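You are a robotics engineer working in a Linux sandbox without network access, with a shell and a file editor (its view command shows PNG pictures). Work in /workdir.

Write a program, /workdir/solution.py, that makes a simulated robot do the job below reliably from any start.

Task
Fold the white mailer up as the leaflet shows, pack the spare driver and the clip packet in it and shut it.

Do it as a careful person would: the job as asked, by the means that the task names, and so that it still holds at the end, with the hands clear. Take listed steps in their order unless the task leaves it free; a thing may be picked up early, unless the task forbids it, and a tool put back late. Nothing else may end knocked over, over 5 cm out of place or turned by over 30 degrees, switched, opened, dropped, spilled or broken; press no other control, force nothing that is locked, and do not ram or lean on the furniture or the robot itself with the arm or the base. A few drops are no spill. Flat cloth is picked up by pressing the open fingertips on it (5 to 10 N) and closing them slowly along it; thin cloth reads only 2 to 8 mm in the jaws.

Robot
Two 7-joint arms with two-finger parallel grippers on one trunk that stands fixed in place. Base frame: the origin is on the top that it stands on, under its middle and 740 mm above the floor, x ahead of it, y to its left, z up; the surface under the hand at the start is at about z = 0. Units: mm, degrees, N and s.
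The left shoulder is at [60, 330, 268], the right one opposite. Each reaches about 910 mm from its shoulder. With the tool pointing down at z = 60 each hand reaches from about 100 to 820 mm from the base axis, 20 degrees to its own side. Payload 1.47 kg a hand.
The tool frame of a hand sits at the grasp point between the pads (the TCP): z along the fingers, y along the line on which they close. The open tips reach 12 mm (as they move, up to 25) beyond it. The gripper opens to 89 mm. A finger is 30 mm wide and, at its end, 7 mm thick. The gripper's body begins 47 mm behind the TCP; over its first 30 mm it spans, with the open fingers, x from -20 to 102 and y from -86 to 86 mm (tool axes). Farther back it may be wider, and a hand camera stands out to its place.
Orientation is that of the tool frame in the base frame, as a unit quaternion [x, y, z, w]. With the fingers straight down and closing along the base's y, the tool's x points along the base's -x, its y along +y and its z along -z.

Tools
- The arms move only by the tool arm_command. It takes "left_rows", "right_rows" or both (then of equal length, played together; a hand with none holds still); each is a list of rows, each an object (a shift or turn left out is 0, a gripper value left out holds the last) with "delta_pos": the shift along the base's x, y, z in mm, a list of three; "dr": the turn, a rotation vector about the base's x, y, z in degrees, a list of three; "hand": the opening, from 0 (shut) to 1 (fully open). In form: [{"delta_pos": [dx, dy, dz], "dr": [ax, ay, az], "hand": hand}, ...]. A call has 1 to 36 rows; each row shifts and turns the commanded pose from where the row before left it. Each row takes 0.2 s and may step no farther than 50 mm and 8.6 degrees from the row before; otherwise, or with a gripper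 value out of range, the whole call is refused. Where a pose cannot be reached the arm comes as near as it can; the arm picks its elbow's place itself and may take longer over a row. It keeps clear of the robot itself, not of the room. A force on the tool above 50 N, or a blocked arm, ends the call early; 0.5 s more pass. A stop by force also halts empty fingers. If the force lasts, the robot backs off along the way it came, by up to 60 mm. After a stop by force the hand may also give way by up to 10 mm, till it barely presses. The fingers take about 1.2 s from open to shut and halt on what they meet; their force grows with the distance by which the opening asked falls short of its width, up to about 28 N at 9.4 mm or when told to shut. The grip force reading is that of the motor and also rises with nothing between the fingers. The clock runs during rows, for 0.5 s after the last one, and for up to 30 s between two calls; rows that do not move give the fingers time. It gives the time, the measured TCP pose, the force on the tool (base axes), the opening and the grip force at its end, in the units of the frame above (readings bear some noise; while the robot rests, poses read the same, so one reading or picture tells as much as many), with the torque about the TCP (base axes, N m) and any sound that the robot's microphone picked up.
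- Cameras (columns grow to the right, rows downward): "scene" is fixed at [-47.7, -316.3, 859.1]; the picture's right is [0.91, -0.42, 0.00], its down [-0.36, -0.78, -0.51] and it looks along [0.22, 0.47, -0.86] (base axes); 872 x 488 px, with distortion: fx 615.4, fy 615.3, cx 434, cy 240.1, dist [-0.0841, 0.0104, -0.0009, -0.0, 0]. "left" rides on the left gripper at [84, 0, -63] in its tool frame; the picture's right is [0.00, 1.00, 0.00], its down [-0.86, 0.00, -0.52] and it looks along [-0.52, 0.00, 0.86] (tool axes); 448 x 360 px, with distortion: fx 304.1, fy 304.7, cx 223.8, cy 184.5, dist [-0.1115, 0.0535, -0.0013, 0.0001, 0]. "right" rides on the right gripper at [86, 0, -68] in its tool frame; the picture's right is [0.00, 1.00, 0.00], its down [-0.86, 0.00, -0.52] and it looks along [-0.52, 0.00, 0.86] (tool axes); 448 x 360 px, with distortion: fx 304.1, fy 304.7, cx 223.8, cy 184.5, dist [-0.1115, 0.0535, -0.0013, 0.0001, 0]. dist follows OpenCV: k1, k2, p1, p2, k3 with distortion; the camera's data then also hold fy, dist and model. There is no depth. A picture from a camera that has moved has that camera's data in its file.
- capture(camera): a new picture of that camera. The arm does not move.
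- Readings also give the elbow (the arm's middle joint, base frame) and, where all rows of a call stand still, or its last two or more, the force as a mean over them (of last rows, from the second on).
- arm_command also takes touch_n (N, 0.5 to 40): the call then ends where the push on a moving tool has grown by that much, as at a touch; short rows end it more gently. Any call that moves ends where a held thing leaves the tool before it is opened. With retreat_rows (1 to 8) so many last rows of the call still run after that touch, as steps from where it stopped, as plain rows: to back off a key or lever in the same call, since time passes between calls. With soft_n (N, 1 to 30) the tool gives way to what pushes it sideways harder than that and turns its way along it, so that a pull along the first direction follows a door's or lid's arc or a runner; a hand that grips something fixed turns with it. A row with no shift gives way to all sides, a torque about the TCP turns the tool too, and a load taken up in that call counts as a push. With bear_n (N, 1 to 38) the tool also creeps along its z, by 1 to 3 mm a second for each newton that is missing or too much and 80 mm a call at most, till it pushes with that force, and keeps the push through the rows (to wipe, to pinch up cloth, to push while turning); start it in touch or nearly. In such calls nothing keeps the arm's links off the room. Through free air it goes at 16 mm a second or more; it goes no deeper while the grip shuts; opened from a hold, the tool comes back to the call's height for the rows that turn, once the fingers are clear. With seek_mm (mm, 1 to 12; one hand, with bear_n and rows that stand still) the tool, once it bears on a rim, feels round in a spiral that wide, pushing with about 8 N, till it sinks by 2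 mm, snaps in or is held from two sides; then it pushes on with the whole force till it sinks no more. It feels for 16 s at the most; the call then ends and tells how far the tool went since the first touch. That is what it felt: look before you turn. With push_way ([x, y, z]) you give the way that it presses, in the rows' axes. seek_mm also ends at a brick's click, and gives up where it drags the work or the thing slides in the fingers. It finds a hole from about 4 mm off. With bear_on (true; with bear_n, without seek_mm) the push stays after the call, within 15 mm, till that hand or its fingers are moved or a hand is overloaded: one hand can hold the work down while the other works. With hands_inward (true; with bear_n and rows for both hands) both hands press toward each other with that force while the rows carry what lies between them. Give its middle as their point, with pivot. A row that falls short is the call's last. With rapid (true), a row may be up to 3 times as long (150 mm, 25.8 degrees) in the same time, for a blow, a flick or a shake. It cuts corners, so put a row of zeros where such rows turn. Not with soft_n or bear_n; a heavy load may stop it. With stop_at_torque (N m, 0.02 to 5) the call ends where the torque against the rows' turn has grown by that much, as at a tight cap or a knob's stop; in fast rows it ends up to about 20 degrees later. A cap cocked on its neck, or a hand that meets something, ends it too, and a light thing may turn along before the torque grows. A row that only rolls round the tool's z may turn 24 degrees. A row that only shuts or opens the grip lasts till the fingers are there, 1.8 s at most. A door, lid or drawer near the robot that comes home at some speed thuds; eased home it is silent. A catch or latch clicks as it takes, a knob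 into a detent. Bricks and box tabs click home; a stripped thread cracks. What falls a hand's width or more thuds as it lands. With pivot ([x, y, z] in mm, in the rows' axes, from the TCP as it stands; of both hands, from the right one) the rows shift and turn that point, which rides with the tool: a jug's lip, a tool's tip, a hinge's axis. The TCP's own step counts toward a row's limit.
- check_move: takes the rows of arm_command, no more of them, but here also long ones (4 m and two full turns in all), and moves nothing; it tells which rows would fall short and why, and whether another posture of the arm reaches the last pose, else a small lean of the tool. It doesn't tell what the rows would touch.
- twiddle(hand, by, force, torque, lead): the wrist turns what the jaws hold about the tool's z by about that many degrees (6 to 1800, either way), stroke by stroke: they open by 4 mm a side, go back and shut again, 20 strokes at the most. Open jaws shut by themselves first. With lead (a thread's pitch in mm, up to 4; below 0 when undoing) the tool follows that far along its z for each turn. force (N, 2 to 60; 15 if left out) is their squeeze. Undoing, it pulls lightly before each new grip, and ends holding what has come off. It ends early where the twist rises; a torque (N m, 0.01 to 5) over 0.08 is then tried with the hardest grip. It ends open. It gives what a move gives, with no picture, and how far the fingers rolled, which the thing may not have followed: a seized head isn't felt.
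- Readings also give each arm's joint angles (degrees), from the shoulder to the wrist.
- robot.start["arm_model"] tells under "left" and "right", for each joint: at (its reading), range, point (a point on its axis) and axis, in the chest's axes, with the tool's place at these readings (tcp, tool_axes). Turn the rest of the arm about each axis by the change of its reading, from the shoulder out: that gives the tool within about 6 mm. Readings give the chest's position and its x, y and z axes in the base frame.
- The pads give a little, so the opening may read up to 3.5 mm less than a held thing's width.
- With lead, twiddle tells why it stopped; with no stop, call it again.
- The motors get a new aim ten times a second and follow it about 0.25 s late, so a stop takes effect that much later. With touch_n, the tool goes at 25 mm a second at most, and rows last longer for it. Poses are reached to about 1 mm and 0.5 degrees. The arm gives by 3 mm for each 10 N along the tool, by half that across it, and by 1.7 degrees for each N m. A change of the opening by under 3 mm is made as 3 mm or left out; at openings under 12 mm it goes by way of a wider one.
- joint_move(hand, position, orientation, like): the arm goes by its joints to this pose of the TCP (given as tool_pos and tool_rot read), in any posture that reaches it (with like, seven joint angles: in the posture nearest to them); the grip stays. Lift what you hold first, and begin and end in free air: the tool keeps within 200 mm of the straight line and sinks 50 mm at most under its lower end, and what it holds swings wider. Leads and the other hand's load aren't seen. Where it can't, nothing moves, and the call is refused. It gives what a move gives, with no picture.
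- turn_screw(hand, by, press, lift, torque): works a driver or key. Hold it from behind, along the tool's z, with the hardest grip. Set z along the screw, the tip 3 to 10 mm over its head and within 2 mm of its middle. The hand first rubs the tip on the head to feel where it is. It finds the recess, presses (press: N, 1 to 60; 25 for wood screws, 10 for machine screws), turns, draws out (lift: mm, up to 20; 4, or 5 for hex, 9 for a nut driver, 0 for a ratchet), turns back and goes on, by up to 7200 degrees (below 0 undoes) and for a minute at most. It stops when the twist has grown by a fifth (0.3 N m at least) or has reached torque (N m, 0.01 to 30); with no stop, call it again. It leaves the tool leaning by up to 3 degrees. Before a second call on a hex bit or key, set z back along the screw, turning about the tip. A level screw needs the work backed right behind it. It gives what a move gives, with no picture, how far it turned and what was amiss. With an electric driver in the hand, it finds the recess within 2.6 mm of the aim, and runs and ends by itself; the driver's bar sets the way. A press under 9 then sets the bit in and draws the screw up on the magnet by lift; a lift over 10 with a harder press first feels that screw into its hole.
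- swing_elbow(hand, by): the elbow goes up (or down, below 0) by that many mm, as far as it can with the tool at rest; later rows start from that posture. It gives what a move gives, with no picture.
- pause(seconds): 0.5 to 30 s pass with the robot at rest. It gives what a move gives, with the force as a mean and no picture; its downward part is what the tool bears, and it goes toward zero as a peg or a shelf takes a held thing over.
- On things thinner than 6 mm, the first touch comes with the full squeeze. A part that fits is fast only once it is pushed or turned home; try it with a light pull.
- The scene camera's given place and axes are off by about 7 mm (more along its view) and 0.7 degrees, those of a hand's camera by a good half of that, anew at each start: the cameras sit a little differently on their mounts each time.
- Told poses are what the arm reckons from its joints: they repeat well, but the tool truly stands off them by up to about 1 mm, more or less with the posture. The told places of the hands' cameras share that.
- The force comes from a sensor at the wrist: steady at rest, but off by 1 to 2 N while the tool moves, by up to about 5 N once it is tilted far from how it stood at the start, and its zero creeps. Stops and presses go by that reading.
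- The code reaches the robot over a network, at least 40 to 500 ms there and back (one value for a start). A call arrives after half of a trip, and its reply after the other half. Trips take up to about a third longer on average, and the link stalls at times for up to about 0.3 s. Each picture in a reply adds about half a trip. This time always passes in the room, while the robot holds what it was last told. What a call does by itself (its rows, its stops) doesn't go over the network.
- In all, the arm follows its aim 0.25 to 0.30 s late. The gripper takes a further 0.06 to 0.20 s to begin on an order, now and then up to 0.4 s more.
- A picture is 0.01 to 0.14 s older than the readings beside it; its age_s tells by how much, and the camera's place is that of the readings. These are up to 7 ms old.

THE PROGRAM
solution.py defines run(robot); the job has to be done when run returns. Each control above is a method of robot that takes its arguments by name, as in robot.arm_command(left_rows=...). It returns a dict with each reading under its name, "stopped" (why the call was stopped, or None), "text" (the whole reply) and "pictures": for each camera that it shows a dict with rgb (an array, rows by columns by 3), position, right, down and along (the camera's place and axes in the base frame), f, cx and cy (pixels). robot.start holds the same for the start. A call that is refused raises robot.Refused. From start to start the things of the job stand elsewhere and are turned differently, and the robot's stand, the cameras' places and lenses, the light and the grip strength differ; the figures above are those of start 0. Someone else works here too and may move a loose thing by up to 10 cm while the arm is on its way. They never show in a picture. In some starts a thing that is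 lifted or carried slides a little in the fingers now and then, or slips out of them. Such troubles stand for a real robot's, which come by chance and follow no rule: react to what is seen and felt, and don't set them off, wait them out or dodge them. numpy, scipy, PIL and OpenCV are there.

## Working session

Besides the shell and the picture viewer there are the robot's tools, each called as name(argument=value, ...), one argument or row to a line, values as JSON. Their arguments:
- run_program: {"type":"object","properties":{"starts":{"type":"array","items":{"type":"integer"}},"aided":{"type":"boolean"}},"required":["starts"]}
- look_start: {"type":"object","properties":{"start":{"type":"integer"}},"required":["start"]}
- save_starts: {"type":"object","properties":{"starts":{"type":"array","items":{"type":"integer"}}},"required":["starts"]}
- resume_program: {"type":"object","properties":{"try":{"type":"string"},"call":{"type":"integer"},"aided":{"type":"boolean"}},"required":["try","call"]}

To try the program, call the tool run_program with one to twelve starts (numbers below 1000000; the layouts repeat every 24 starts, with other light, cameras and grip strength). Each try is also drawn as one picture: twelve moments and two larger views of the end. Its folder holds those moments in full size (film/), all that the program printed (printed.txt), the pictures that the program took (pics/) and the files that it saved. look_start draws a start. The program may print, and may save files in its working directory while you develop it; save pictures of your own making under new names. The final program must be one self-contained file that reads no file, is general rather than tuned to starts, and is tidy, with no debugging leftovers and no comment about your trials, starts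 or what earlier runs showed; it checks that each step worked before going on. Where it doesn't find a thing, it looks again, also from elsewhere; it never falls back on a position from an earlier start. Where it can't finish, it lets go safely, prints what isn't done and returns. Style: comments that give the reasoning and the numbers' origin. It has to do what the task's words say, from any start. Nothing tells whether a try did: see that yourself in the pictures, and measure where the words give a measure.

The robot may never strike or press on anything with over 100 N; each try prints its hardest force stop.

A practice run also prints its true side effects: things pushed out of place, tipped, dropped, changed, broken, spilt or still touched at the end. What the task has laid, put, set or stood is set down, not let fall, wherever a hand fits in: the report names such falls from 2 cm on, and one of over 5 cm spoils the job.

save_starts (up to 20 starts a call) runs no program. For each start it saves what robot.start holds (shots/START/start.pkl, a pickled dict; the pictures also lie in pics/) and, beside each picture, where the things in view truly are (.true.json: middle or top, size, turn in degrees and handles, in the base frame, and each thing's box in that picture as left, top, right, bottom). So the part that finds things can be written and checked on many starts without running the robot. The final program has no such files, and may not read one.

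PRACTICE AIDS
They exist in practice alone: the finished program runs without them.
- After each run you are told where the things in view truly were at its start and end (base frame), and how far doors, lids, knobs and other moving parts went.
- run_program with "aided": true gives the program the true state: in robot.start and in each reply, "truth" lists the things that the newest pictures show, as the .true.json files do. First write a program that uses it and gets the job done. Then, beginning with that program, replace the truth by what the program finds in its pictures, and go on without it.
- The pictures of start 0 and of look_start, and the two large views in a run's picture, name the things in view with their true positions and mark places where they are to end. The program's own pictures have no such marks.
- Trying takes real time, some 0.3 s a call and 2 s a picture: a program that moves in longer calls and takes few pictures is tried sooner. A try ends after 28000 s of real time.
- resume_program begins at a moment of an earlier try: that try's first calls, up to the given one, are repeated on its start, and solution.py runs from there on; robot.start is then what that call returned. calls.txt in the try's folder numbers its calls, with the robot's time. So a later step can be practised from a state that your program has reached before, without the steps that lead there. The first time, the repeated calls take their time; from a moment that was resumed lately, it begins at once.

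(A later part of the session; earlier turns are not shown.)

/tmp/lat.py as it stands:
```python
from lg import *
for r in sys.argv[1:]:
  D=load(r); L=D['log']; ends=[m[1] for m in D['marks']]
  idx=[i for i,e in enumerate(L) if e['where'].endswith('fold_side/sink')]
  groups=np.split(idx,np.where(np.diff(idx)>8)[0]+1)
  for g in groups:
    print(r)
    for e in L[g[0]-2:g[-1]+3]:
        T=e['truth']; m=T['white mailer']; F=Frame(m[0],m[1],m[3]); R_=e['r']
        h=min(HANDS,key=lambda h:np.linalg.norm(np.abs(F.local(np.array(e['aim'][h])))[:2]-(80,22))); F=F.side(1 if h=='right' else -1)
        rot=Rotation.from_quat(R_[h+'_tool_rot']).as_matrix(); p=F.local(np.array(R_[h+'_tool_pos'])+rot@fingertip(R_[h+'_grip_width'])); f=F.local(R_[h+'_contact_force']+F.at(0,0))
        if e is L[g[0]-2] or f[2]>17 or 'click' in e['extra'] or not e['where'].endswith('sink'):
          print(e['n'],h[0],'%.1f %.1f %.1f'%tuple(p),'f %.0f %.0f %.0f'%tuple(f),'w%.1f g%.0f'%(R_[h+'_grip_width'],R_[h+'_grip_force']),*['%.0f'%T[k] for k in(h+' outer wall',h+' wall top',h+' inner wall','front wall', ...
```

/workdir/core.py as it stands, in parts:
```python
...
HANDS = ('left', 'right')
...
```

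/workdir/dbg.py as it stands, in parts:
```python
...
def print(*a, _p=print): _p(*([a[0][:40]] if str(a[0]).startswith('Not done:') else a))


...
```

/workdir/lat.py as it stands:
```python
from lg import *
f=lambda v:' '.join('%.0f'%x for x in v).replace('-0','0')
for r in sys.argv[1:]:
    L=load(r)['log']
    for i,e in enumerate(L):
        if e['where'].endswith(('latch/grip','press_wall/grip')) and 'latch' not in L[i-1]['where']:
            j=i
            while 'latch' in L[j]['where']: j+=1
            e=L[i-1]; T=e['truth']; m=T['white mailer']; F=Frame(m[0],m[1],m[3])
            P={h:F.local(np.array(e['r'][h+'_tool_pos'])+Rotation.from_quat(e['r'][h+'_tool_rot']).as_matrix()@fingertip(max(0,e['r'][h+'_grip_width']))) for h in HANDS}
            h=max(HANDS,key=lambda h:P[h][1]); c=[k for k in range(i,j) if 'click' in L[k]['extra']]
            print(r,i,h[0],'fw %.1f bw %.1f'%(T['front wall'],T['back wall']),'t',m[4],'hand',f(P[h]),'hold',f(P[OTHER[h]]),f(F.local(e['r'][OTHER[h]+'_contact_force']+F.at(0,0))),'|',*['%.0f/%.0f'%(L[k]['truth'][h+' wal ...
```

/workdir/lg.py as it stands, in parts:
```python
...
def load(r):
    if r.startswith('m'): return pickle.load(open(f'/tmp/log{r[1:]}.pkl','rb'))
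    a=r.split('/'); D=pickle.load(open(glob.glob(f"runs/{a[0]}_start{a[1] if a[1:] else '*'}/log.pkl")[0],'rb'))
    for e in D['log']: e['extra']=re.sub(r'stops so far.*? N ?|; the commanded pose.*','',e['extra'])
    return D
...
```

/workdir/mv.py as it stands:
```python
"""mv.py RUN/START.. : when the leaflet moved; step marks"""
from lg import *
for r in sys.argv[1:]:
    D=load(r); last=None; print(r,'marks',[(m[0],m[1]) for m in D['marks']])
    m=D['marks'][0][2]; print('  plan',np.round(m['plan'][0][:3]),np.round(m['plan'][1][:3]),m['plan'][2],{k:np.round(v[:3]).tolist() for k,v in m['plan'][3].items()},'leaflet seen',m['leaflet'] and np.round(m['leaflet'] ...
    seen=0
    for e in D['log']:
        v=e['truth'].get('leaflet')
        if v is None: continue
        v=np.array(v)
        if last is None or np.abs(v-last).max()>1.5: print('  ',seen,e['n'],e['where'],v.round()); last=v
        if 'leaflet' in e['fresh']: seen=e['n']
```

run_program(
  starts=[62,66,68,141,79,131,73,53],
  aided=true,
)

```text
start 62: the program ran to its end; ended at 1146 s after 535 calls; force stops 0; side effects: none; picture: runs/060_start62/film.png
truly, at the start (base frame, mm): white mailer middle [3.0, 166.0, 2.0], turned -112.0 degrees; spare driver middle [162.0, 438.0, 11.0], turned 154.0 degrees; white mailer inside top [7.0, 165.0, 3.0], turned -112.0 degrees; clip packet middle [10.0, -179.0, 9.0], turned 3.0 degrees; leaflet middle [412.0, 272.0, 133.0], turned -77.0 degrees; white mailer tuck flap middle [221.0, 79.0, 2.0], turned to -0.0 degrees (shut 90.0, open 0.0); white mailer lid middle [151.0, 107.0, 2.0], turned to -0.0 degrees (shut 90.0, open 0.0); white mailer left lid wing middle [186.0, 195.0, 2.0], turned to 0.0 degrees (shut 90.0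, open 0.0)
truly, at the end (base frame, mm): white mailer middle [303.0, -2.0, 2.0], turned -82.0 degrees; spare driver middle [301.0, 31.0, 14.0], turned -172.0 degrees; white mailer inside top [307.0, -1.0, 3.0], turned -82.0 degrees; clip packet middle [310.0, -30.0, 12.0], turned -172.0 degrees; leaflet middle [412.0, 272.0, 133.0], turned -77.0 degrees
truly, parts that move: white mailer tuck flap turns from 90 (shut) to 0 (open) degrees: -0 at the start, -32.9 to 114.8 on the way, 88.1 at the end; white mailer lid turns from 90 (shut) to 0 (open) degrees: -0 at the start, -13.7 to 91.5 on the way, 91.5 at the end; white mailer left lid wing turns from 90 (shut) to 0 (open) degrees: 0 at the start, -1.3 to 172 on the way, 96.9 at the end; white mailer right lid wing turns from 90 (shut) to 0 (open) degrees: 0 at the start, -1.5 to 172 on the way, 101.5 at the end; white mailer back wall turns from 90 (shut) to 0 (open) degrees: -0 at the start, -0.1 to 136.1 on the way, 91.2 at the end; white mailer right back ear turns from 90 (shut) to 0 (open) degrees: 0 at the start, -1.3 to 150.7 on the way, 89.4 at the end; white mailer left back ear turns from 90 (shut) to 0 (open) degrees: 0 at the start, -2.1 to 147.3 on the way, 89.4 at the end; white mailer right outer wall turns from 90 (shut) to 0 (open) degrees: -0 at the start, -0 to 90.5 on the way, 89.6 at the end
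1 #56 135s (3 166 -112)
Could not draw the blank out: the clip packet is not in the jaws.
8 #399 851s (307 0 -80) bw=89 fw=89 lbe=89 lfe=89 liw=100 low=90 lwt=79 rbe=89 rfe=89 riw=86 row=90 rwt=94 tf=4
Could not pack the spare driver: stopped in row 1 (left hand): the force on the tool changed by as much as was asked; the commanded pose now lies on the row's line, as far along as the tool got.
The mailer is packed and shut.
end #535 1145s (303 -2 -82) liw=104 llw=97 lwt=75 l=92 riw=89 rlw=102 rwt=90 tf=88 1655

start 66: the program ran to its end; ended at 822 s after 413 calls; force stops 0; side effects: none; picture: runs/060_start66/film.png
truly, at the start (base frame, mm): white mailer middle [21.0, 174.0, 2.0], turned -107.0 degrees; spare driver middle [150.0, 465.0, 11.0], turned 75.0 degrees; white mailer inside top [25.0, 173.0, 3.0], turned -107.0 degrees; clip packet middle [187.0, -109.0, 9.0], turned 120.0 degrees; leaflet middle [425.0, 259.0, 133.0], turned -92.0 degrees; white mailer tuck flap middle [246.0, 107.0, 2.0], turned to -0.0 degrees (shut 90.0, open 0.0)
truly, at the end (base frame, mm): white mailer middle [334.0, -240.0, 2.0], turned -50.0 degrees; spare driver middle [200.0, 539.0, 11.0], turned 0.0 degrees; white mailer inside top [337.0, -237.0, 3.0], turned -50.0 degrees; white mailer right lid wing middle [436.0, -279.0, 111.0], turned to -1.3 degrees (shut 90.0, open 0.0); white mailer tuck flap middle [375.0, -206.0, 187.0], turned to 4.9 degrees (shut 90.0, open 0.0); white mailer right front ear middle [364.0, -319.0, 32.0], turned to 89.3 degrees (shut 90.0, open 0.0); leaflet middle [427.0, 260.0, 133.0], turned -91.0 degrees; white mailer right inner wall middle [452.0, -381.0, 3.0], turned to 0.1 degrees (shut 90.0, open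 0.0); white mailer front wall middle [296.0, -271.0, 33.0], turned to 89.4 degrees (shut 90.0, open 0.0); white mailer right wall top middle [430.0, -355.0, 2.0], turned to 0.3 degrees (shut 90.0, open 0.0); white mailer lid middle [375.0, -206.0, 112.0], turned to 0.1 degrees (shut 90.0, open 0.0); white mailer right outer wall middle [408.0, -328.0, 2.0], turned to 0.6 degrees (shut 90.0, open 0.0); white mailer right back ear middle [408.0, -284.0, 32.0], turned to 86.4 degrees (shut 90.0, open 0.0); white mailer left wall top middle [283.0, -178.0, 64.0], turned to 91.1 degrees (shut 90.0, open 0.0); white mailer back wall middle [373.0, -208.0, 33.0], turned to 88.0 degrees (shut 90.0, open 0.0)
truly, parts that move: white mailer tuck flap turns from 90 (shut) to 0 (open) degrees: -0 at the start, -34.3 to 89.4 on the way, 4.9 at the end; white mailer left inner wall turns from 90 (shut) to 0 (open) degrees: -0 at the start, -0 to 126.4 on the way, 88.2 at the end; white mailer right lid wing turns from 90 (shut) to 0 (open) degrees: 0 at the start, -1.4 to 0.3 on the way, -1.3 at the end; white mailer lid turns from 90 (shut) to 0 (open) degrees: -0 at the start, -0 to 7.4 on the way, 0.1 at the end; white mailer back wall turns from 90 (shut) to 0 (open) degrees: -0 at the start, -0 to 136.7 on the way, 88 at the end; white mailer right inner wall turns from 90 (shut) to 0 (open) degrees: -0 at the start, -0 to 0.3 on the way, 0.1 at the end; white mailer right back ear turns from 90 (shut) to 0 (open) degrees: 0 at the start, -2.9 to 150.4 on the way, 86.4 at the end; white mailer left lid wing turns from 90 (shut) to 0 (open) degrees: 0 at the start, -1.4 to 2.5 on the way, -1.2 at the end
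refused after 319 it found no way there; nothing moved
refused after 320 it found no way there; nothing moved
refused after 321 it found no way there; nothing moved
refused after 322 it found no way there; nothing moved
refused after 322 it found no way there; nothing moved
7 #322 690s (334 -240 -50) bw=88 fw=89 lbe=89 lfe=89 liw=88 low=90 lwt=91 rbe=86 rfe=89 tf=5
Could not roll the other side wall in: the robot finds no way for its left arm.
refused after 334 it found no way there; nothing moved
refused after 335 it found no way there; nothing moved
refused after 336 it found no way there; nothing moved
refused after 337 it found no way there; nothing moved
refused after 337 it found no way there; nothing moved
7 #337 722s (334 -240 -50)
Could not roll the other side wall in: the robot finds no way for its left arm.
refused after 349 it found no way there; nothing moved
refused after 350 it found no way there; nothing moved
refused after 351 it found no way there; nothing moved
refused after 352 it found no way there; nothing moved
refused after 352 it found no way there; nothing moved
7 #352 751s (334 -240 -50)
Could not roll the other side wall in: the robot finds no way for its left arm.
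refused after 364 it found no way there; nothing moved
refused after 365 it found no way there; nothing moved
refused after 366 it found no way there; nothing moved
refused after 367 it found no way there; nothing moved
refused after 367 it found no way there; nothing moved
7 #367 783s (334 -240 -50)
Could not roll the other side wall in: the robot finds no way for its left arm.
refused after 379 it found no way there; nothing moved
refused after 380 it found no way there; nothing moved
refused after 381 it found no way there; nothing moved
refused after 382 it found no way there; nothing moved
refused after 382 it found no way there; nothing moved
7 #382 811s (334 -240 -50)
Could not roll the other side wall in: the robot finds no way for its left arm.
Not done: roll the other side wall in, p
end #388 821s (334 -240 -50) 1285

start 68: the program ran to its end; ended at 1032 s after 502 calls; force stops 0; side effects: none; picture: runs/060_start68/film.png
truly, at the start (base frame, mm): white mailer middle [52.0, -164.0, 2.0], turned -118.0 degrees; spare driver middle [144.0, 97.0, 11.0], turned -56.0 degrees; white mailer inside top [55.0, -166.0, 3.0], turned -118.0 degrees; clip packet middle [194.0, -480.0, 9.0], turned 120.0 degrees; leaflet middle [495.0, -171.0, 133.0], turned -92.0 degrees; white mailer left lid wing middle [237.0, -154.0, 2.0], turned to 0.0 degrees (shut 90.0, open 0.0); white mailer left back ear middle [169.0, -111.0, 2.0], turned to 0.0 degrees (shut 90.0, open 0.0); white mailer tuck flap middle [259.0, -273.0, 2.0], turned to -0.0 degrees (shut 90.0, open 0.0); white mailer left inner wall middle [137.0, -1.0, 2.0], turned to -0.0 degrees (shut 90.0, open 0.0); white mailer lid middle [193.0, -238.0, 2.0], turned to -0.0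 degrees (shut 90.0, open 0.0); white mailer left wall top middle [121.0, -31.0, 2.0], turned to -0.0 degrees (shut 90.0, open 0.0); white mailer left outer wall middle [105.0, -62.0, 2.0], turned to -0.0 degrees (shut 90.0, open 0.0)
truly, at the end (base frame, mm): 
truly, parts that move: white mailer left lid wing turns from 90 (shut) to 0 (open) degrees: 0 at the start, -1.5 to 172 on the way, 97.3 at the end; white mailer left back ear turns from 90 (shut) to 0 (open) degrees: 0 at the start, -1.3 to 152.1 on the way, 89.4 at the end; white mailer tuck flap turns from 90 (shut) to 0 (open) degrees: -0 at the start, -34.3 to 115.6 on the way, 88.1 at the end; white mailer left inner wall turns from 90 (shut) to 0 (open) degrees: -0 at the start, -0 to 127 on the way, 89.3 at the end; white mailer lid turns from 90 (shut) to 0 (open) degrees: -0 at the start, -13.4 to 91.5 on the way, 91.5 at the end; white mailer left wall top turns from 90 (shut) to 0 (open) degrees: -0 at the start, -1.7 to 94 on the way, 90 at the end; white mailer left outer wall turns from 90 (shut) to 0 (open) degrees: -0 at the start, -0.1 to 90.5 on the way, 89.6 at the end; white mailer right lid wing turns from 90 (shut) to 0 (open) degrees: 0 at the start, -1.4 to 172 on the way, 98 at the end
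The mailer is packed and shut.
end #502 1032s (302 -19 -88) bw=91 fw=89 lbe=89 lfe=89 liw=89 llw=97 low=90 lwt=90 l=92 rbe=89 rfe=89 riw=91 rlw=98 row=90 rwt=89 tf=88 1421

start 141: the program ran to its end; ended at 1148 s after 521 calls; force stops 0; side effects: none; picture: runs/060_start141/film.png
truly, at the start (base frame, mm): white mailer middle [136.0, 177.0, 2.0], turned -37.0 degrees; spare driver middle [139.0, 619.0, 11.0], turned -29.0 degrees; white mailer inside top [139.0, 180.0, 3.0], turned -37.0 degrees; clip packet middle [276.0, -118.0, 9.0], turned 162.0 degrees; leaflet middle [503.0, 222.0, 133.0], turned -83.0 degrees; white mailer right inner wall middle [283.0, 66.0, 2.0], turned to -0.0 degrees (shut 90.0, open 0.0); white mailer right wall top middle [256.0, 87.0, 2.0], turned to -0.0 degrees (shut 90.0, open 0.0); white mailer right outer wall middle [228.0, 108.0, 2.0], turned to -0.0 degrees (shut 90.0, open 0.0); white mailer right back ear middle [265.0, 179.0, 2.0], turned to 0.0 degrees (shut 90.0, open 0.0); white mailer right lid wing middle [308.0, 247.0, 2.0], turned to 0.0 degrees (shut 90.0, open 0.0); white mailer right front ear middle [169.0, 53.0, 2.0], turned to -0.0 degrees (shut 90.0, open 0.0); white mailer back wall middle [185.0, 241.0, 2.0], turned to -0.0 degrees (shut 90.0, open 0.0); white mailer lid middle [233.0, 304.0, 2.0], turned to -0.0 degrees (shut 90.0, open 0.0); white mailer front wall middle [88.0, 113.0, 2.0], turned to 0.0 degrees (shut 90.0, open 0.0); white mailer tuck flap middle [278.0, 364.0, 2.0], turned to -0.0 degrees (shut 90.0, open 0.0)
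truly, at the end (base frame, mm): white mailer middle [300.0, 18.0, 2.0], turned -92.0 degrees; spare driver middle [303.0, 49.0, 14.0], turned -3.0 degrees; white mailer inside top [304.0, 18.0, 3.0], turned -92.0 degrees; clip packet middle [301.0, -11.0, 12.0], turned -2.0 degrees; leaflet middle [503.0, 222.0, 133.0], turned -83.0 degrees
truly, parts that move: white mailer right inner wall turns from 90 (shut) to 0 (open) degrees: -0 at the start, -0 to 127.9 on the way, 88.8 at the end; white mailer right wall top turns from 90 (shut) to 0 (open) degrees: -0 at the start, -3.8 to 94.6 on the way, 90.5 at the end; white mailer right outer wall turns from 90 (shut) to 0 (open) degrees: -0 at the start, -7.9 to 90.5 on the way, 89.6 at the end; white mailer right back ear turns from 90 (shut) to 0 (open) degrees: 0 at the start, -2.7 to 152.2 on the way, 89.4 at the end; white mailer right lid wing turns from 90 (shut) to 0 (open) degrees: 0 at the start, -1.3 to 172 on the way, 98 at the end; white mailer right front ear turns from 90 (shut) to 0 (open) degrees: -0 at the start, -2.3 to 160.1 on the way, 89.4 at the end; white mailer back wall turns from 90 (shut) to 0 (open) degrees: -0 at the start, -0.1 to 136.6 on the way, 91.2 at the end; white mailer lid turns from 90 (shut) to 0 (open) degrees: -0 at the start, -14 to 91.5 on the way, 91.5 at the end
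The mailer is packed and shut.
end #521 1148s (300 18 -92) bw=91 fw=89 lbe=89 lfe=89 liw=90 llw=102 low=90 lwt=89 l=92 rbe=89 rfe=89 riw=89 rlw=98 row=90 rwt=90 tf=88 1545

start 79: the program ran to its end; ended at 978 s after 518 calls; force stops 0; side effects: none; picture: runs/060_start79/film.png
truly, at the start (base frame, mm): white mailer middle [99.0, -165.0, 2.0], turned -111.0 degrees; spare driver middle [117.0, 139.0, 11.0], turned -139.0 degrees; white mailer inside top [103.0, -166.0, 3.0], turned -111.0 degrees; clip packet middle [191.0, -449.0, 9.0], turned 115.0 degrees; leaflet middle [478.0, -207.0, 133.0], turned -104.0 degrees; white mailer left lid wing middle [282.0, -134.0, 2.0], turned to 0.0 degrees (shut 90.0, open 0.0); white mailer left back ear middle [210.0, -99.0, 2.0], turned to 0.0 degrees (shut 90.0, open 0.0); white mailer tuck flap middle [318.0, -250.0, 2.0], turned to -0.0 degrees (shut 90.0, open 0.0); white mailer lid middle [248.0, -223.0, 2.0], turned to -0.0 degrees (shut 90.0, open 0.0); white mailer left inner wall middle [166.0, 6.0, 2.0], turned to -0.0 degrees (shut 90.0, open 0.0); white mailer left wall top middle [154.0, -25.0, 2.0], turned to -0.0 degrees (shut 90.0, open 0.0); white mailer back wall middle [174.0, -194.0, 2.0], turned to -0.0 degrees (shut 90.0, open 0.0); white mailer left outer wall middle [141.0, -58.0, 2.0], turned to -0.0 degrees (shut 90.0, open 0.0); white mailer right lid wing middle [213.0, -311.0, 2.0], turned to 0.0 degrees (shut 90.0, open 0.0)
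truly, at the end (base frame, mm): leaflet middle [479.0, -207.0, 133.0], turned -104.0 degrees
truly, parts that move: white mailer left lid wing turns from 90 (shut) to 0 (open) degrees: 0 at the start, -1.3 to 172 on the way, 96 at the end; white mailer left back ear turns from 90 (shut) to 0 (open) degrees: 0 at the start, -2.6 to 151 on the way, 89.4 at the end; white mailer tuck flap turns from 90 (shut) to 0 (open) degrees: -0 at the start, -33.8 to 115.2 on the way, 88.1 at the end; white mailer lid turns from 90 (shut) to 0 (open) degrees: -0 at the start, -13.4 to 91.5 on the way, 91.5 at the end; white mailer left inner wall turns from 90 (shut) to 0 (open) degrees: -0 at the start, -0 to 127.3 on the way, 88.7 at the end; white mailer left wall top turns from 90 (shut) to 0 (open) degrees: -0 at the start, -4.3 to 94.6 on the way, 90.6 at the end; white mailer back wall turns from 90 (shut) to 0 (open) degrees: -0 at the start, -0.3 to 136.5 on the way, 91.2 at the end; white mailer left outer wall turns from 90 (shut) to 0 (open) degrees: -0 at the start, -10.2 to 90.5 on the way, 89.6 at the end
The mailer is packed and shut.
end #518 978s (298 -18 -89) bw=91 fw=89 lbe=89 lfe=89 liw=89 llw=96 low=90 lwt=91 l=92 rbe=89 rfe=89 riw=89 rlw=101 row=90 rwt=90 tf=88 1441

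start 131: the program ran to its end; ended at 943 s after 492 calls; force stops 0; side effects: none; picture: runs/060_start131/film.png
truly, at the start (base frame, mm): white mailer middle [109.0, -110.0, 2.0], turned -95.0 degrees; spare driver middle [13.0, 226.0, 11.0], turned 70.0 degrees; white mailer inside top [113.0, -111.0, 3.0], turned -95.0 degrees; clip packet middle [112.0, -496.0, 9.0], turned -130.0 degrees; leaflet middle [505.0, -90.0, 133.0], turned -92.0 degrees; white mailer tuck flap middle [343.0, -129.0, 2.0], turned to -0.0 degrees (shut 90.0, open 0.0); white mailer left lid wing middle [275.0, -29.0, 2.0], turned to 0.0 degrees (shut 90.0, open 0.0); white mailer lid middle [268.0, -123.0, 2.0], turned to -0.0 degrees (shut 90.0, open 0.0); white mailer left back ear middle [196.0, -16.0, 2.0], turned to 0.0 degrees (shut 90.0, open 0.0); white mailer right lid wing middle [260.0, -218.0, 2.0], turned to 0.0 degrees (shut 90.0, open 0.0); white mailer back wall middle [190.0, -117.0, 2.0], turned to -0.0 degrees (shut 90.0, open 0.0)
truly, at the end (base frame, mm): 
truly, parts that move: white mailer tuck flap turns from 90 (shut) to 0 (open) degrees: -0 at the start, -34.6 to 119.8 on the way, 88.1 at the end; white mailer left lid wing turns from 90 (shut) to 0 (open) degrees: 0 at the start, -1.4 to 172 on the way, 95.8 at the end; white mailer lid turns from 90 (shut) to 0 (open) degrees: -0 at the start, -13.5 to 91.5 on the way, 91.5 at the end; white mailer left back ear turns from 90 (shut) to 0 (open) degrees: 0 at the start, -2.8 to 153 on the way, 89.4 at the end; white mailer right lid wing turns from 90 (shut) to 0 (open) degrees: 0 at the start, -1.4 to 172 on the way, 95.7 at the end; white mailer back wall turns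 from 90 (shut) to 0 (open) degrees: -0 at the start, -0 to 136.6 on the way, 91.2 at the end; white mailer right back ear turns from 90 (shut) to 0 (open) degrees: 0 at the start, -1.3 to 152.3 on the way, 89.4 at the end; white mailer left outer wall turns from 90 (shut) to 0 (open) degrees: -0 at the start, -2.5 to 90.5 on the way, 89.6 at the end
The mailer is packed and shut.
end #492 943s (298 -19 -89) bw=91 fw=89 lbe=89 lfe=89 liw=89 llw=96 low=90 lwt=90 l=92 rbe=89 rfe=89 riw=91 rlw=96 row=90 rwt=88 tf=88 1303

start 73: the program ran to its end; ended at 1062 s after 483 calls; force stops 3, the hardest at 52 N; side effects: none; picture: runs/060_start73/film.png
truly, at the start (base frame, mm): white mailer middle [65.0, -166.0, 2.0], turned -73.0 degrees; spare driver middle [215.0, 92.0, 11.0], turned -110.0 degrees; white mailer inside top [69.0, -165.0, 3.0], turned -73.0 degrees; clip packet middle [149.0, -590.0, 9.0], turned 127.0 degrees; leaflet middle [499.0, -290.0, 133.0], turned -94.0 degrees; white mailer tuck flap middle [290.0, -98.0, 2.0], turned to -0.0 degrees (shut 90.0, open 0.0); white mailer lid middle [218.0, -120.0, 2.0], turned to -0.0 degrees (shut 90.0, open 0.0); white mailer left lid wing middle [190.0, -29.0, 2.0], turned to 0.0 degrees (shut 90.0, open 0.0); white mailer right lid wing middle [245.0, -211.0, 2.0], turned to 0.0 degrees (shut 90.0, open 0.0)
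truly, at the end (base frame, mm): white mailer middle [306.0, 33.0, 2.0], turned -93.0 degrees; spare driver middle [459.0, 139.0, 11.0], turned -180.0 degrees; white mailer inside top [310.0, 33.0, 3.0], turned -93.0 degrees; clip packet middle [149.0, -590.0, 9.0], turned 127.0 degrees; leaflet middle [499.0, -290.0, 133.0], turned -94.0 degrees
truly, parts that move: white mailer tuck flap turns from 90 (shut) to 0 (open) degrees: -0 at the start, -33.2 to 89.7 on the way, -0.7 at the end; white mailer lid turns from 90 (shut) to 0 (open) degrees: -0 at the start, -0.2 to 54.7 on the way, 25.2 at the end; white mailer left lid wing turns from 90 (shut) to 0 (open) degrees: 0 at the start, -1.5 to 0.3 on the way, -1 at the end; white mailer right lid wing turns from 90 (shut) to 0 (open) degrees: 0 at the start, -1.3 to 0.2 on the way, -0.9 at the end; white mailer right inner wall turns from 90 (shut) to 0 (open) degrees: -0 at the start, -0 to 128.5 on the way, 95.8 at the end; white mailer right wall top turns from 90 (shut) to 0 (open) degrees: -0 at the start, -0.1 to 94.8 on the way, 83.5 at the end; white mailer back wall turns from 90 (shut) to 0 (open) degrees: -0 at the start, -0.1 to 136.3 on the way, 87.9 at the end; white mailer right back ear turns from 90 (shut) to 0 (open) degrees: 0 at the start, -1.3 to 151.9 on the way, 89.4 at the end
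6 #289 688s (301 21 -90) bw=87 fw=89 lbe=90 lfe=90 rbe=89 rfe=89 riw=86 row=90 rwt=95 tf=4
Could not roll the first side wall in: stopped in row 1 (right hand): the held thing left the tool; the commanded pose is now the measured one.
6 #340 784s (302 25 -90) bw=91
Could not roll the first side wall in: stopped in row 1 (right hand): the force on the tool passed its limit at 52 N (the readings are from after the stop); the commanded pose is now the measured one.
6 #390 881s (301 27 -90)
Could not roll the first side wall in: stopped in row 1 (right hand): the force on the tool passed its limit at 50 N (the readings are from after the stop); the commanded pose is now the measured one.
6 #441 977s (300 31 -90)
Could not roll the first side wall in: stopped in row 1 (right hand): the force on the tool passed its limit at 50 N (the readings are from after the stop); the commanded pose is now the measured one.
6 #477 1044s (304 29 -92 t15) bw=81 low=4 l=50 riw=94
Could not roll the first side wall in: the mailer is not as expected.
Not done: roll the first side wall in, r
end #483 1061s (306 33 -93) bw=88 l=25 rwt=84 tf=-1 1573

start 53: the program ran to its end; ended at 863 s after 474 calls; force stops 0; side effects: none; picture: runs/060_start53/film.png
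truly, at the start (base frame, mm): white mailer middle [173.0, 56.0, 2.0], turned -52.0 degrees; spare driver middle [195.0, 525.0, 11.0], turned 75.0 degrees; white mailer inside top [176.0, 58.0, 3.0], turned -52.0 degrees; white mailer right lid wing middle [357.0, 78.0, 2.0], turned to 0.0 degrees (shut 90.0, open 0.0); leaflet middle [527.0, 215.0, 133.0], turned -93.0 degrees; white mailer right back ear middle [297.0, 24.0, 2.0], turned to 0.0 degrees (shut 90.0, open 0.0); white mailer lid middle [299.0, 154.0, 2.0], turned to -0.0 degrees (shut 90.0, open 0.0); white mailer tuck flap middle [358.0, 200.0, 2.0], turned to -0.0 degrees (shut 90.0, open 0.0); white mailer back wall middle [236.0, 105.0, 2.0], turned to -0.0 degrees (shut 90.0, open 0.0); white mailer right outer wall middle [243.0, -35.0, 2.0], turned to -0.0 degrees (shut 90.0, open 0.0); white mailer right wall top middle [265.0, -63.0, 2.0], turned to -0.0 degrees (shut 90.0, open 0.0); white mailer right inner wall middle [286.0, -89.0, 2.0], turned to -0.0 degrees (shut 90.0, open 0.0); white mailer left lid wing middle [240.0, 228.0, 2.0], turned to 0.0 degrees (shut 90.0, open 0.0); white mailer left back ear middle [173.0, 184.0, 2.0], turned to 0.0 degrees (shut 90.0, open 0.0); white mailer right front ear middle [173.0, -73.0, 2.0], turned to -0.0 degrees (shut 90.0, open 0.0); white mailer front wall middle [110.0, 6.0, 2.0], turned to 0.0 degrees (shut 90.0, open 0.0)
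truly, at the end (base frame, mm): white mailer middle [300.0, 19.0, 2.0], turned -91.0 degrees; spare driver middle [304.0, 52.0, 14.0], turned 178.0 degrees; white mailer inside top [304.0, 18.0, 3.0], turned -91.0 degrees; clip packet middle [301.0, -9.0, 12.0], turned 179.0 degrees
truly, parts that move: white mailer right lid wing turns from 90 (shut) to 0 (open) degrees: 0 at the start, -1.4 to 172 on the way, 95.7 at the end; white mailer right back ear turns from 90 (shut) to 0 (open) degrees: 0 at the start, -2.6 to 150.6 on the way, 89.4 at the end; white mailer lid turns from 90 (shut) to 0 (open) degrees: -0 at the start, -13.5 to 91.5 on the way, 91.5 at the end; white mailer tuck flap turns from 90 (shut) to 0 (open) degrees: -0 at the start, -33.7 to 119.1 on the way, 88.1 at the end; white mailer back wall turns from 90 (shut) to 0 (open) degrees: -0 at the start, -0.1 to 136.5 on the way, 91.2 at the end; white mailer right outer wall turns from 90 (shut) to 0 (open) degrees: -0 at the start, -6.6 to 90.5 on the way, 89.6 at the end; white mailer right wall top turns from 90 (shut) to 0 (open) degrees: -0 at the start, -0.4 to 94.6 on the way, 90.5 at the end; white mailer right inner wall turns from 90 (shut) to 0 (open) degrees: -0 at the start, -0 to 129 on the way, 88.9 at the end
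The mailer is packed and shut.
end #474 862s (300 19 -91) bw=91 fw=89 lbe=89 lfe=89 liw=90 llw=96 low=90 lwt=89 l=92 rbe=89 rfe=89 riw=89 rlw=96 row=90 rwt=90 tf=88 1264
```

```bash
cd /workdir && export OMP_NUM_THREADS=1 PYTHONPATH=$PYTHONPATH:.; python lat.py 060/{62,66,68,141,79,131,53} | cut -c1-150; python lg.py 060/73 272:291 | cut -c1-190
```

```text
060/62 311 l fw 80.7 bw 84.5 t 0 hand -77 23 31 hold 81 9 20 0 0 11 | 45/126 56/122 60/120 84/96 click 8/15 f22 sink
060/62 368 r fw 88.5 bw 88.4 t 0 hand 77 22 31 hold -80 -11 37 2 0 0 | 44/127 52/124 60/120 95/86 click 6/11 f19 sink
060/66 291 l fw 89.0 bw 83.7 t 0 hand -78 21 31 hold 81 2 19 -1 -1 6 | 48/125 56/122 60/120 92/88 click 7/15 f17 sink
060/68 314 r fw 90.3 bw 87.4 t 0 hand 76 23 30 hold -80 2 17 0 -1 6 | 41/129 56/122 60/120 95/86 click 6/11 f18 sink
060/68 356 l fw 90.7 bw 88.4 t 0 hand -78 23 31 hold 79 -7 37 -2 1 1 | 45/127 56/122 60/120 94/86 click 6/11 f20 sink
060/141 310 l fw 88.9 bw 85.9 t 0 hand -76 22 35 hold 80 1 19 -1 0 4 | 87/78 85/81 83/84 94/86 click 11/34 f26 sink
060/141 375 r fw 89.4 bw 88.7 t 0 hand 77 22 30 hold -81 -5 37 2 -1 0 | 43/128 52/124 60/120 95/86 click 6/11 f19 sink
060/79 321 r fw 88.6 bw 84.7 t 0 hand 75 20 34 hold -81 1 19 1 0 5 | 87/79 81/87 81/100 95/86 click 2/12 f23 sink
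060/79 372 l fw 89.3 bw 88.4 t 0 hand -79 20 31 hold 79 -10 37 -2 0 0 | 45/127 56/122 60/120 95/86 click 6/11 f19 sink
060/131 292 r fw 87.7 bw 85.3 t 0 hand 77 22 32 hold -81 2 19 0 1 5 | 43/128 57/122 60/120 95/86 click 6/11 f18 sink
060/131 344 l fw 88.6 bw 88.4 t 0 hand -77 22 32 hold 80 -11 37 -3 -1 0 | 40/129 53/124 60/120 95/86 click 6/12 f17 sink
060/53 274 l fw 88.4 bw 87.0 t 0 hand -78 22 32 hold 80 0 18 -2 0 0 | 42/128 52/124 58/121 95/86 click 6/12 f15 sink
060/53 326 r fw 88.7 bw 88.4 t 0 hand 77 23 32 hold -80 -10 37 -1 0 -1 | 40/129 52/124 58/121 95/86 click 6/12 f17 sink
272 fold_side/crease_side L(-80 3 18)f(0 0 4)w3 R(129 -12 88)f(-2 0 -1)w3 riw=34 rwt=7 row=47 
273 crease_side/grip L(-80 3 18)f(1 0 4)w3 R(130 -13 88)f(0 0 0)w30 riw=29 row=44 
274 fold_side/crease_side L(-80 3 18)f(1 0 3)w3 R(130 -13 135)f(0 0 0)w30 
275 attempt/fold_side L(-80 3 18)f(0 0 4)w3 R(78 24 31)f(-4 1 4)w16 riw=128 rwt=41 rbe=90 row=90 rfe=90 
276 press_wall/grip L(-80 3 18)f(0 0 4)w3 R(80 24 29)f(-2 2 3)w10 riw=123 rwt=54 
277 press_wall/sink L(-80 3 18)f(0 0 4)w3 R(81 23 29)f(2 0 9)w10 riw=121 rwt=58 
278 L(-80 3 18)f(0 0 4)w3 R(81 23 24)f(0 0 6)w9 
279 L(-80 3 18)f(0 0 4)w3 R(81 23 21)f(2 -1 8)w9 rwt=60 
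280 L(-80 3 18)f(0 0 3)w3 R(81 23 20)f(2 -1 14)w9 riw=115 rwt=65 
281 L(-80 3 18)f(1 0 3)w3 R(81 23 18)f(3 -1 19)w10 riw=100 rwt=80 heard: click
282 L(-80 3 18)f(0 0 4)w3 R(81 23 17)f(3 -4 26)w9 riw=94 rwt=87 
283 L(-80 3 18)f(0 0 3)w3 R(81 22 16)f(4 -3 30)w9 riw=91 rwt=89 
284 L(-80 4 18)f(0 -2 0)w3 R(81 22 15)f(0 -1 6)w10 riw=87 rwt=94 stopped in row 1 (right hand): the held thing left the tool
285 L(-80 3 18)f(1 -2 0)w3 R(81 22 15)f(0 -1 7)w10 stopped in row 1 (right hand): the held thing left the tool
286 L(-80 4 18)f(0 -2 0)w3 R(81 22 15)f(0 -1 8)w10 wm=302 21 2 -90 0 stopped in row 1 (right hand): the held thing left the tool
287 L(-80 3 18)f(0 -2 1)w3 R(81 21 15)f(0 0 7)w10 stopped in row 1 (right hand): the held thing left the tool
288 L(-80 3 18)f(0 -1 0)w3 R(81 21 15)f(0 -1 8)w10 stopped in row 1 (right hand): the held thing left the tool
289 L(-80 4 18)f(0 -2 1)w3 R(81 21 15)f(1 -1 8)w10 stopped in row 1 (right hand): the held thing left the tool
290 let_go/grip L(-80 4 18)f(0 -1 0)w3 R(81 21 15)f(-1 0 1)w25 
291 attempt/let_go L(-81 3 18)f(0 0 0)w3 R(80 1 55)f(-1 0 0)w25 
```

```bash
cd /workdir && export OMP_NUM_THREADS=1 PYTHONPATH=$PYTHONPATH:. && python lg.py 060/62 262:330 | grep -v "picture\|swing\|catch_edge\|take_flap\|pry" | cut -c1-170 | head -60; python - <<'E'
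from lg import *
for l in load('060/73')['looks']:
    if l['n']>288 and 'got' in l: print(l['n'],l['ok'],round(l['share'],2),l['creases'],[round(l['got'][1][(k,1)]) for k in('outer','rim','inner')])
E
```

```text
262 hold_ears/wait L(-50 -48 36)f(0 -4 0)w3 R(80 22 24)f(-1 3 8)w3 
263 hold_ears/grip L(-50 -48 36)f(0 -3 0)w3 R(81 21 24)f(-1 2 1)w30 wm=454 -181 2 -61 0 bw=78 rbe=86 rfe=109 
264 fold_side/hold_ears L(-50 -49 39)f(2 -5 3)w4 R(74 10 27)f(-3 4 -2)w30 wm=453 -187 4 -64 2 bw=76 fw=88 rfe=117 
265 end/grip L(-50 -50 40)f(0 -1 0)w30 R(75 10 27)f(0 0 0)w30 wm=452 -188 2 -64 0 fw=80 rfe=92 
266 rise/end L(-152 -68 110)f(0 0 0)w30 R(75 9 27)f(-1 0 0)w30 
267 hover/rise R(75 10 27)f(0 0 0)w30 
269 hover/grip R(75 9 27)f(0 0 0)w30 
270 hold_ears/grip R(82 11 27)f(0 0 0)w3 wm=447 -182 2 -64 0 
271 hold_ears/sink R(82 10 27)f(0 -1 5)w3 
272 R(82 10 26)f(-1 -3 10)w3 
273 R(82 7 24)f(-1 -4 10)w3 wm=450 -182 2 -62 0 bw=80 rbe=88 
274 R(82 7 23)f(-1 -5 15)w3 
275 R(82 7 23)f(-2 -6 19)w3 
276 R(82 7 23)f(-2 -5 22)w3 
277 R(82 8 22)f(-3 -6 25)w3 bw=82 
278 R(82 8 22)f(-3 -5 28)w3 fw=82 
279 R(81 8 20)f(-2 -3 26)w3 bw=84 
280 R(81 8 20)f(-2 -2 28)w3 
281 R(81 8 20)f(-2 -3 28)w3 
282 R(81 8 20)f(-2 -2 30)w3 
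283 R(81 9 20)f(-2 -1 29)w3 
284 R(81 9 20)f(-2 0 28)w3 
285 hold_ears/press R(81 8 20)f(0 4 22)w3 
286 R(81 8 20)f(1 5 14)w3 
287 R(81 8 20)f(0 4 10)w3 
289 R(81 8 20)f(1 2 10)w3 
291 hover/grip R(81 8 20)f(1 1 11)w3 
299 L(-223 1 1)f(-3 -1 1)w0 R(81 8 20)f(1 1 11)w3 
300 L(-223 1 1)f(-5 -1 2)w0 R(80 9 20)f(1 1 11)w3 
302 L(-232 1 70)f(0 -1 0)w0 R(81 9 19)f(1 1 10)w3 liw=19 lwt=1 
304 L(-152 -14 38)f(-1 0 1)w20 R(81 9 19)f(1 1 11)w3 rbe=90 low=4 liw=64 lwt=14 
305 pinch/grip L(-152 -14 39)f(1 -1 1)w3 R(81 9 19)f(1 1 11)w3 liw=71 
306 fold_side/crease_side L(-94 -13 105)f(-1 0 -2)w3 R(81 9 19)f(1 1 11)w3 wm=448 -183 4 -62 1 low=79 liw=11 lwt=-1 
307 crease_side/wait L(-94 -13 105)f(-1 -1 -2)w3 R(81 9 19)f(1 1 11)w3 
308 fold_side/crease_side L(-128 -13 89)f(3 -1 -3)w3 R(81 9 20)f(1 0 11)w3 low=47 liw=37 lwt=4 
309 crease_side/grip L(-129 -14 88)f(0 -1 0)w30 R(81 9 20)f(-1 0 11)w3 wm=448 -182 2 -62 0 low=44 liw=33 
310 fold_side/crease_side L(-129 -13 135)f(0 -1 0)w30 R(81 9 20)f(0 0 11)w3 
311 attempt/fold_side L(-77 23 31)f(1 -1 6)w15 R(81 9 20)f(0 0 11)w3 lbe=90 low=90 lfe=90 liw=126 lwt=45 
312 press_wall/grip L(-79 23 29)f(-2 -1 5)w10 R(81 9 19)f(0 0 11)w3 liw=122 lwt=56 
313 press_wall/sink L(-79 23 29)f(-3 -1 8)w10 R(81 9 19)f(0 0 11)w3 lwt=58 
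314 L(-79 23 25)f(-3 -1 7)w9 R(81 9 19)f(0 1 10)w3 liw=120 
315 L(-80 23 23)f(-3 -1 7)w9 R(81 9 19)f(0 0 11)w3 lwt=60 
316 L(-79 23 22)f(-3 0 11)w9 R(81 9 19)f(0 0 11)w3 
317 L(-79 23 21)f(-5 -1 14)w9 R(81 9 20)f(0 0 11)w3 liw=116 lwt=64 
318 L(-79 22 19)f(-5 0 17)w10 R(81 9 20)f(0 1 11)w3 liw=105 lwt=76 
319 L(-79 22 18)f(-7 -1 22)w9 R(81 9 19)f(0 0 11)w3 liw=101 lwt=79 
320 L(-79 22 18)f(-8 -1 25)w9 R(81 9 19)f(0 0 10)w3 liw=100 lwt=81 heard: click
321 L(-79 22 18)f(-7 -1 29)w9 R(81 9 19)f(0 1 10)w3 
322 L(-79 22 17)f(-8 0 33)w10 R(81 9 19)f(0 0 10)w3 liw=98 lwt=83 
323 L(-79 22 17)f(-6 0 34)w10 R(81 9 19)f(0 1 10)w3 
324 L(-80 22 16)f(-7 0 35)w10 R(80 9 19)f(0 1 10)w3 
325 press_wall/wait L(-80 21 16)f(-7 0 35)w10 R(80 8 19)f(1 1 10)w3 liw=96 lwt=85 
326 latch/press_wall L(-80 21 18)f(8 1 -1)w10 R(81 9 19)f(-5 0 12)w3 wm=446 -179 2 -62 0 rbe=88 
327 fold_side/grip L(-80 21 19)f(0 0 0)w40 R(82 9 19)f(-4 0 10)w3 lwt=82 
328 attempt/fold_side L(-76 -15 111)f(0 0 0)w40 R(82 8 19)f(-3 0 10)w3 
329 release_ears/grip L(-76 -11 111)f(0 -1 0)w40 R(81 14 19)f(0 0 0)w30 wm=443 -182 2 -63 0 bw=88 fw=88 
330 hover/rise L(-76 -11 111)f(0 -1 0)w40 
301 True 0.96 ('front', 'back', ('outer', 1), ('rim', 1), ('inner', 1)) [92, 40, 71]
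304 True 0.98 () [88, 40, 71]
321 True 0.84 (('outer', 1), ('inner', 1)) [87, 25, 56]
352 True 0.85 ('front', 'back', ('outer', 1), ('rim', 1), ('inner', 1)) [81, 42, 72]
355 True 0.95 () [90, 27, 57]
371 True 0.84 (('outer', 1), ('inner', 1)) [87, 27, 57]
402 True 0.96 ('front', 'back', ('outer', 1), ('rim', 1), ('inner', 1)) [92, 40, 71]
405 True 0.94 () [88, 41, 71]
421 True 0.84 (('outer', 1), ('inner', 1)) [87, 25, 56]
453 True 0.9 ('front', 'back', ('outer', 1), ('rim', 1), ('inner', 1), ('front ear', -1)) [68, 41, 71]
456 True 0.7 () [83, 56, 86]
477 False 0.31 (('outer', 1), ('inner', 1)) [83, 56, 86]
```

```bash
cd /workdir && export OMP_NUM_THREADS=1 PYTHONPATH=$PYTHONPATH:. && cat > ear.py <<'E'
from lg import *
for r in sys.argv[1:]:
    L=load(r)['log']
    for i,e in enumerate(L):
        if e['where'].endswith('hold_ears/wait'):
            h=min(HANDS,key=lambda h:e['aim'][h][2]); j=i
            while j<i+6 or 'hold_ears' in L[j]['where']: j+=1
            print(r,i,'fe',*['%.0f'%x['truth'][h+' front ear'] for x in L[i-3:i+5]],'be',*['%.0f'%x['truth'][h+' back ear'] for x in L[i-3:i+5:2]],'bw',*['%.0f'%x['truth']['back wall'] for x in (L[i-3],L[i],L[i+3],L[j-1])],'fw %.1f'%L[j-1]['truth']['front wall'],'maxF %.0f n %d'%(max(x['r'][h+'_contact_force'][2] for x in L[i+3:j] if 'time' in x['r'] and h+'_contact_force' in x['r']),j-i))
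E
python ear.py 060/{62,66,68,141,79,131,53,73} 059/{37,39,43,46,47,50,51} | head -20
```

```text
060/62 261 fe 92 92 92 92 109 117 92 92 be 86 90 86 86 bw 69 89 76 84 fw 81.0 maxF 30 n 26
060/66 248 fe 93 93 93 93 93 93 93 93 be 86 89 86 86 bw 61 80 77 83 fw 88.3 maxF 18 n 16
060/68 272 fe 92 92 92 92 92 92 92 92 be 87 90 87 87 bw 63 85 78 86 fw 89.5 maxF 16 n 19
060/141 269 fe 93 93 93 93 93 93 93 93 be 88 90 88 88 bw 62 83 78 85 fw 88.3 maxF 17 n 18
060/79 283 fe 93 93 94 94 93 93 93 93 be 86 90 86 86 bw 60 80 78 84 fw 87.9 maxF 18 n 16
060/131 251 fe 91 91 92 92 91 91 91 91 be 87 90 87 87 bw 62 85 79 85 fw 87.3 maxF 23 n 17
060/53 231 fe 92 92 93 93 92 92 92 92 be 86 91 86 86 bw 63 84 78 87 fw 88.5 maxF 23 n 20
060/73 234 fe 92 92 93 92 92 92 92 92 be 88 90 88 88 bw 62 85 79 85 fw 88.6 maxF 15 n 17
059/37 227 fe 91 91 92 92 92 92 92 92 be 87 90 87 87 bw 63 86 78 89 fw 90.1 maxF 23 n 16
059/39 229 fe 92 92 93 93 92 92 92 92 be 85 91 85 85 bw 65 85 78 86 fw 89.3 maxF 20 n 21
059/43 233 fe 93 93 94 94 93 93 93 93 be 86 90 86 86 bw 64 86 78 86 fw 88.9 maxF 20 n 18
059/46 231 fe 93 93 94 94 93 93 93 93 be 86 90 86 86 bw 60 82 78 86 fw 89.6 maxF 22 n 18
059/47 231 fe 93 93 94 94 93 93 93 93 be 87 90 87 87 bw 64 84 79 85 fw 88.1 maxF 20 n 17
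059/50 231 fe 92 92 93 93 92 92 92 92 be 87 90 87 87 bw 63 85 79 86 fw 88.8 maxF 23 n 19
059/51 257 fe 94 94 95 95 94 94 94 94 be 87 91 87 87 bw 61 82 78 88 fw 92.0 maxF 28 n 18
```

```bash
cd /workdir && export OMP_NUM_THREADS=1 PYTHONPATH=$PYTHONPATH:. && python mv.py 060/66 | cut -c1-300; python - <<'E'
from lg import *
np.set_printoptions(precision=0,suppress=True,linewidth=200)
L=load('060/66')['log']
for e in L[312:337]:
    r=e['r']
    if 'left_tool_pos' in r: print(e['n'],e['where'][-50:],np.array(r['left_tool_pos']),np.array(r['left_joint angles']),np.array(r['right_tool_pos']))
    for n,k,t in e.get('refused',[]): print('    REF',k['hand'],np.array(k['position']),np.array(k['like']))
print(L[320]['r']['right_joint angles'])
E
cat /tmp/rl1 /tmp/rl2 | grep -c .;  cat /tmp/rl1 /tmp/rl2 | grep "FAIL\|NEVER\|Error" | cut -c1-220
```

```text
060/66 marks [(1, 23), (2, 103), (3, 141), (4, 182), (5, 211), (6, 239), (7, 316)]
  plan [265. -40. -90.] [145. -90. -90.] -1 {1: [265.0, 0.0, -80.0], -1: [335.0, -240.0, -50.0]} leaflet seen [426. 263. -91.]
   0 1 attempt/survey/park/hover/swing/swing [425. 259. 133. -92.   0.]
   105 127 attempt/fold_back/hold [427. 260. 133. -91.   0.]
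313 attempt/fold_side/inspect/hover/rise [ 272. -187.  295.] [ 58.  16.  11.  86.  -3.  78. -71.] [ 290. -530.  332.]
314 attempt/fold_side/inspect/hover/swing/swing [ 284. -203.  282.] [ 69.  20.  -2.  82.   1.  78. -74.] [ 290. -530.  332.]
315 attempt/fold_side/inspect/hover/grip [ 283. -203.  282.] [ 69.  20.  -2.  82.   1.  78. -74.] [ 290. -530.  332.]
317 old_side/clamp/take_wall/inspect/hover/swing/swing [ 283. -203.  282.] [ 69.  20.  -2.  82.   1.  78. -73.] [ 290. -530.  332.]
319 ttempt/fold_side/clamp/take_wall/travel/hover/grip [ 283. -203.  282.] [ 69.  20.  -2.  82.   1.  78. -73.] [ 290. -530.  332.]
    REF left [ 249. -205.  292.] [ 79.  30.   2.  67. -23.  96. -59.]
320 fold_side/clamp/take_wall/travel/hover/swing/swing [ 309. -295.  339.] [ 70.  35.   7.  54. -19.  82. -66.] [ 290. -530.  332.]
    REF left [ 249. -205.  292.] [ 79.  30.   2.  67. -23.  96. -59.]
321 fold_side/clamp/take_wall/travel/hover/swing/swing [ 294. -238.  267.] [ 77.  36.  -0.  63. -25.  90. -71.] [ 290. -530.  332.]
    REF left [ 249. -205.  292.] [ 79.  30.   2.  67. -23.  96. -59.]
322 fold_side/clamp/take_wall/travel/hover/swing/swing [ 472. -134.  263.] [ 78.  37. -22.  72. -32.  82. -66.] [ 290. -530.  332.]
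    REF left [ 249. -205.  292.] [ 79.  30.   2.  67. -23.  96. -59.]
    REF left [ 186. -217.  337.] [ 80.  20.   3.  73. -14.  90. -56.]
323 attempt/let_go/grip [ 473. -134.  263.] [ 78.  37. -22.  72. -32.  82. -66.] [ 290. -530.  332.]
324 attempt/let_go [ 448. -153.  296.] [ 80.  39. -21.  63. -31.  90. -68.] [ 290. -530.  332.]
325 attempt/let_go/park/hover/swing/swing [383. 150. 333.] [ 42. -17.   7. 122. -33.  87. -35.] [ 290. -530.  332.]
326 attempt/let_go/park/hover/swing/swing [290. 530. 332.] [-41. -34.   0. 130.   0.  84. -41.] [ 290. -530.  332.]
327 attempt/let_go/park/hover/grip [290. 530. 332.] [-41. -34.  -0. 130.   0.  84. -41.] [ 290. -530.  332.]
328 attempt/find_blank/glances/hover/swing/swing [290. 530. 332.] [-41. -34.  -0. 130.   0.  84. -41.] [ 418. -119.  302.]
330 attempt/fold_side/clamp/park/hover/swing/swing [290. 530. 332.] [-41. -34.  -0. 130.   0.  84. -41.] [ 291. -530.  332.]
331 old_side/clamp/take_wall/inspect/hover/swing/swing [451. 144. 367.] [ 35. -25. -10. 124.   1.  60. -62.] [ 290. -530.  332.]
332 old_side/clamp/take_wall/inspect/hover/swing/swing [ 283. -205.  282.] [ 69.  21.  -2.  81.   1.  78. -73.] [ 290. -530.  332.]
334 ttempt/fold_side/clamp/take_wall/travel/hover/grip [ 284. -204.  282.] [ 69.  21.  -2.  81.   1.  78. -73.] [ 291. -530.  332.]
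    REF left [ 249. -206.  292.] [ 79.  30.   2.  67. -23.  96. -59.]
335 fold_side/clamp/take_wall/travel/hover/swing/swing [ 310. -294.  340.] [ 70.  36.   6.  53. -19.  82. -66.] [ 290. -530.  332.]
    REF left [ 249. -206.  292.] [ 79.  30.   2.  67. -23.  96. -59.]
336 fold_side/clamp/take_wall/travel/hover/swing/swing [ 294. -240.  270.] [ 77.  36.   0.  63. -25.  90. -71.] [ 291. -530.  332.]
    REF left [ 249. -206.  292.] [ 79.  30.   2.  67. -23.  96. -59.]
337 fold_side/clamp/take_wall/travel/hover/swing/swing [ 472. -136.  264.] [ 78.  37. -22.  72. -31.  82. -66.] [ 290. -530.  332.]
    REF left [ 249. -206.  292.] [ 79.  30.   2.  67. -23.  96. -59.]
    REF left [ 185. -217.  337.] [ 80.  20.   3.  73. -14.  90. -56.]
[-41.1, -33.9, 0.0, 130.4, 0.1, 83.6, -41.0]
80
103 (40,-183,-56) (410,-90,-98) (213,-452,-7) (206,183,166) > FAIL  fold the mailer min 0.46 66s
105 (30,183,-24) (419,48,-90) (208,489,16) (222,-301,139) > FAIL  fold the mailer min 0 28s
113 (27,173,-58) (477,154,-92) (23,533,-4) (173,-227,-127) > (305,40,-90) (305,20,-90) (285,-40,-90) l14 r28 FAIL  blank min 0.72 24s
114 (86,179,-37) (448,1,-79) (20,514,-35) (39,-163,-27) > FAIL  fold the mailer min 0.44 63s
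120 (10,175,-34) (421,168,-88) (135,-210,-110) (294,513,-168) > (265,-80,-90) (265,0,-80) (335,-220,-50) FAIL  spare driver min 0.33 115s
121 (13,174,-105) (418,10,-79) (67,602,-62) (80,-156,113) > FAIL  fold the mailer min 0 22s
122 (32,-158,-123) (437,-239,-86) (178,126,-129) (273,-597,-168) > (265,60,-90) (320,120,-140) (265,0,-100) r14 FAIL  blank min 0.66 110s
124 (45,-160,-81) (438,-46,-91) (183,-618,-113) (273,82,-19) > FAIL  fold the mailer min 0 24s
126 (32,154,-138) (435,220,-89) (87,-169,-21) (289,591,154) > (265,-60,-90) (285,0,-80) (320,-120,-40) FAIL  spare driver min 0.65 89s
128 (21,-184,-88) (410,-137,-84) (179,259,-108) (260,-486,-179) > FAIL  fold the mailer min 0 18s
130 (0,-167,-56) (410,-99,-98) (45,193,161) (38,-468,156) > FAIL  fold the mailer min 0.46 47s
134 (34,-174,-101) (410,-199,-88) (48,107,-9) (17,-532,-166) > FAIL  fold the mailer min 0.46 47s
146 (15,-186,-130) (410,-142,-101) (99,80,-21) (112,-508,40) > (265,-20,-100) (335,220,-130) (265,0,-100) r14 r28 FAIL  blank min 0.36 108s
147 (72,172,-16) (432,20,-76) (253,-111,-49) (26,592,-163) > FAIL  fold the mailer min 0 31s
150 (102,-159,-90) (476,-216,-87) (233,168,150) (149,-477,27) > (305,-20,-90) (285,40,-90) l14 r28 FAIL  blank min 0.69 86s
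155 (74,187,-98) (446,202,-93) (284,532,22) (229,-176,-21) > (265,-60,-90) (285,0,-80) (320,-120,-40) l14 FAIL  blank min 0.65 85s
161 (35,-170,-95) (410,-159,-90) (274,-407,90) (83,110,89) > FAIL  fold the mailer min 0.42 38s
163 (5,180,-14) (410,114,-94) (252,-184,-60) (157,586,68) > FAIL  fold the mailer min 0 15s
178 (14,-183,-97) (410,-50,-99) (56,-519,148) (36,135,-154) > FAIL  fold the mailer min 0 22s
```

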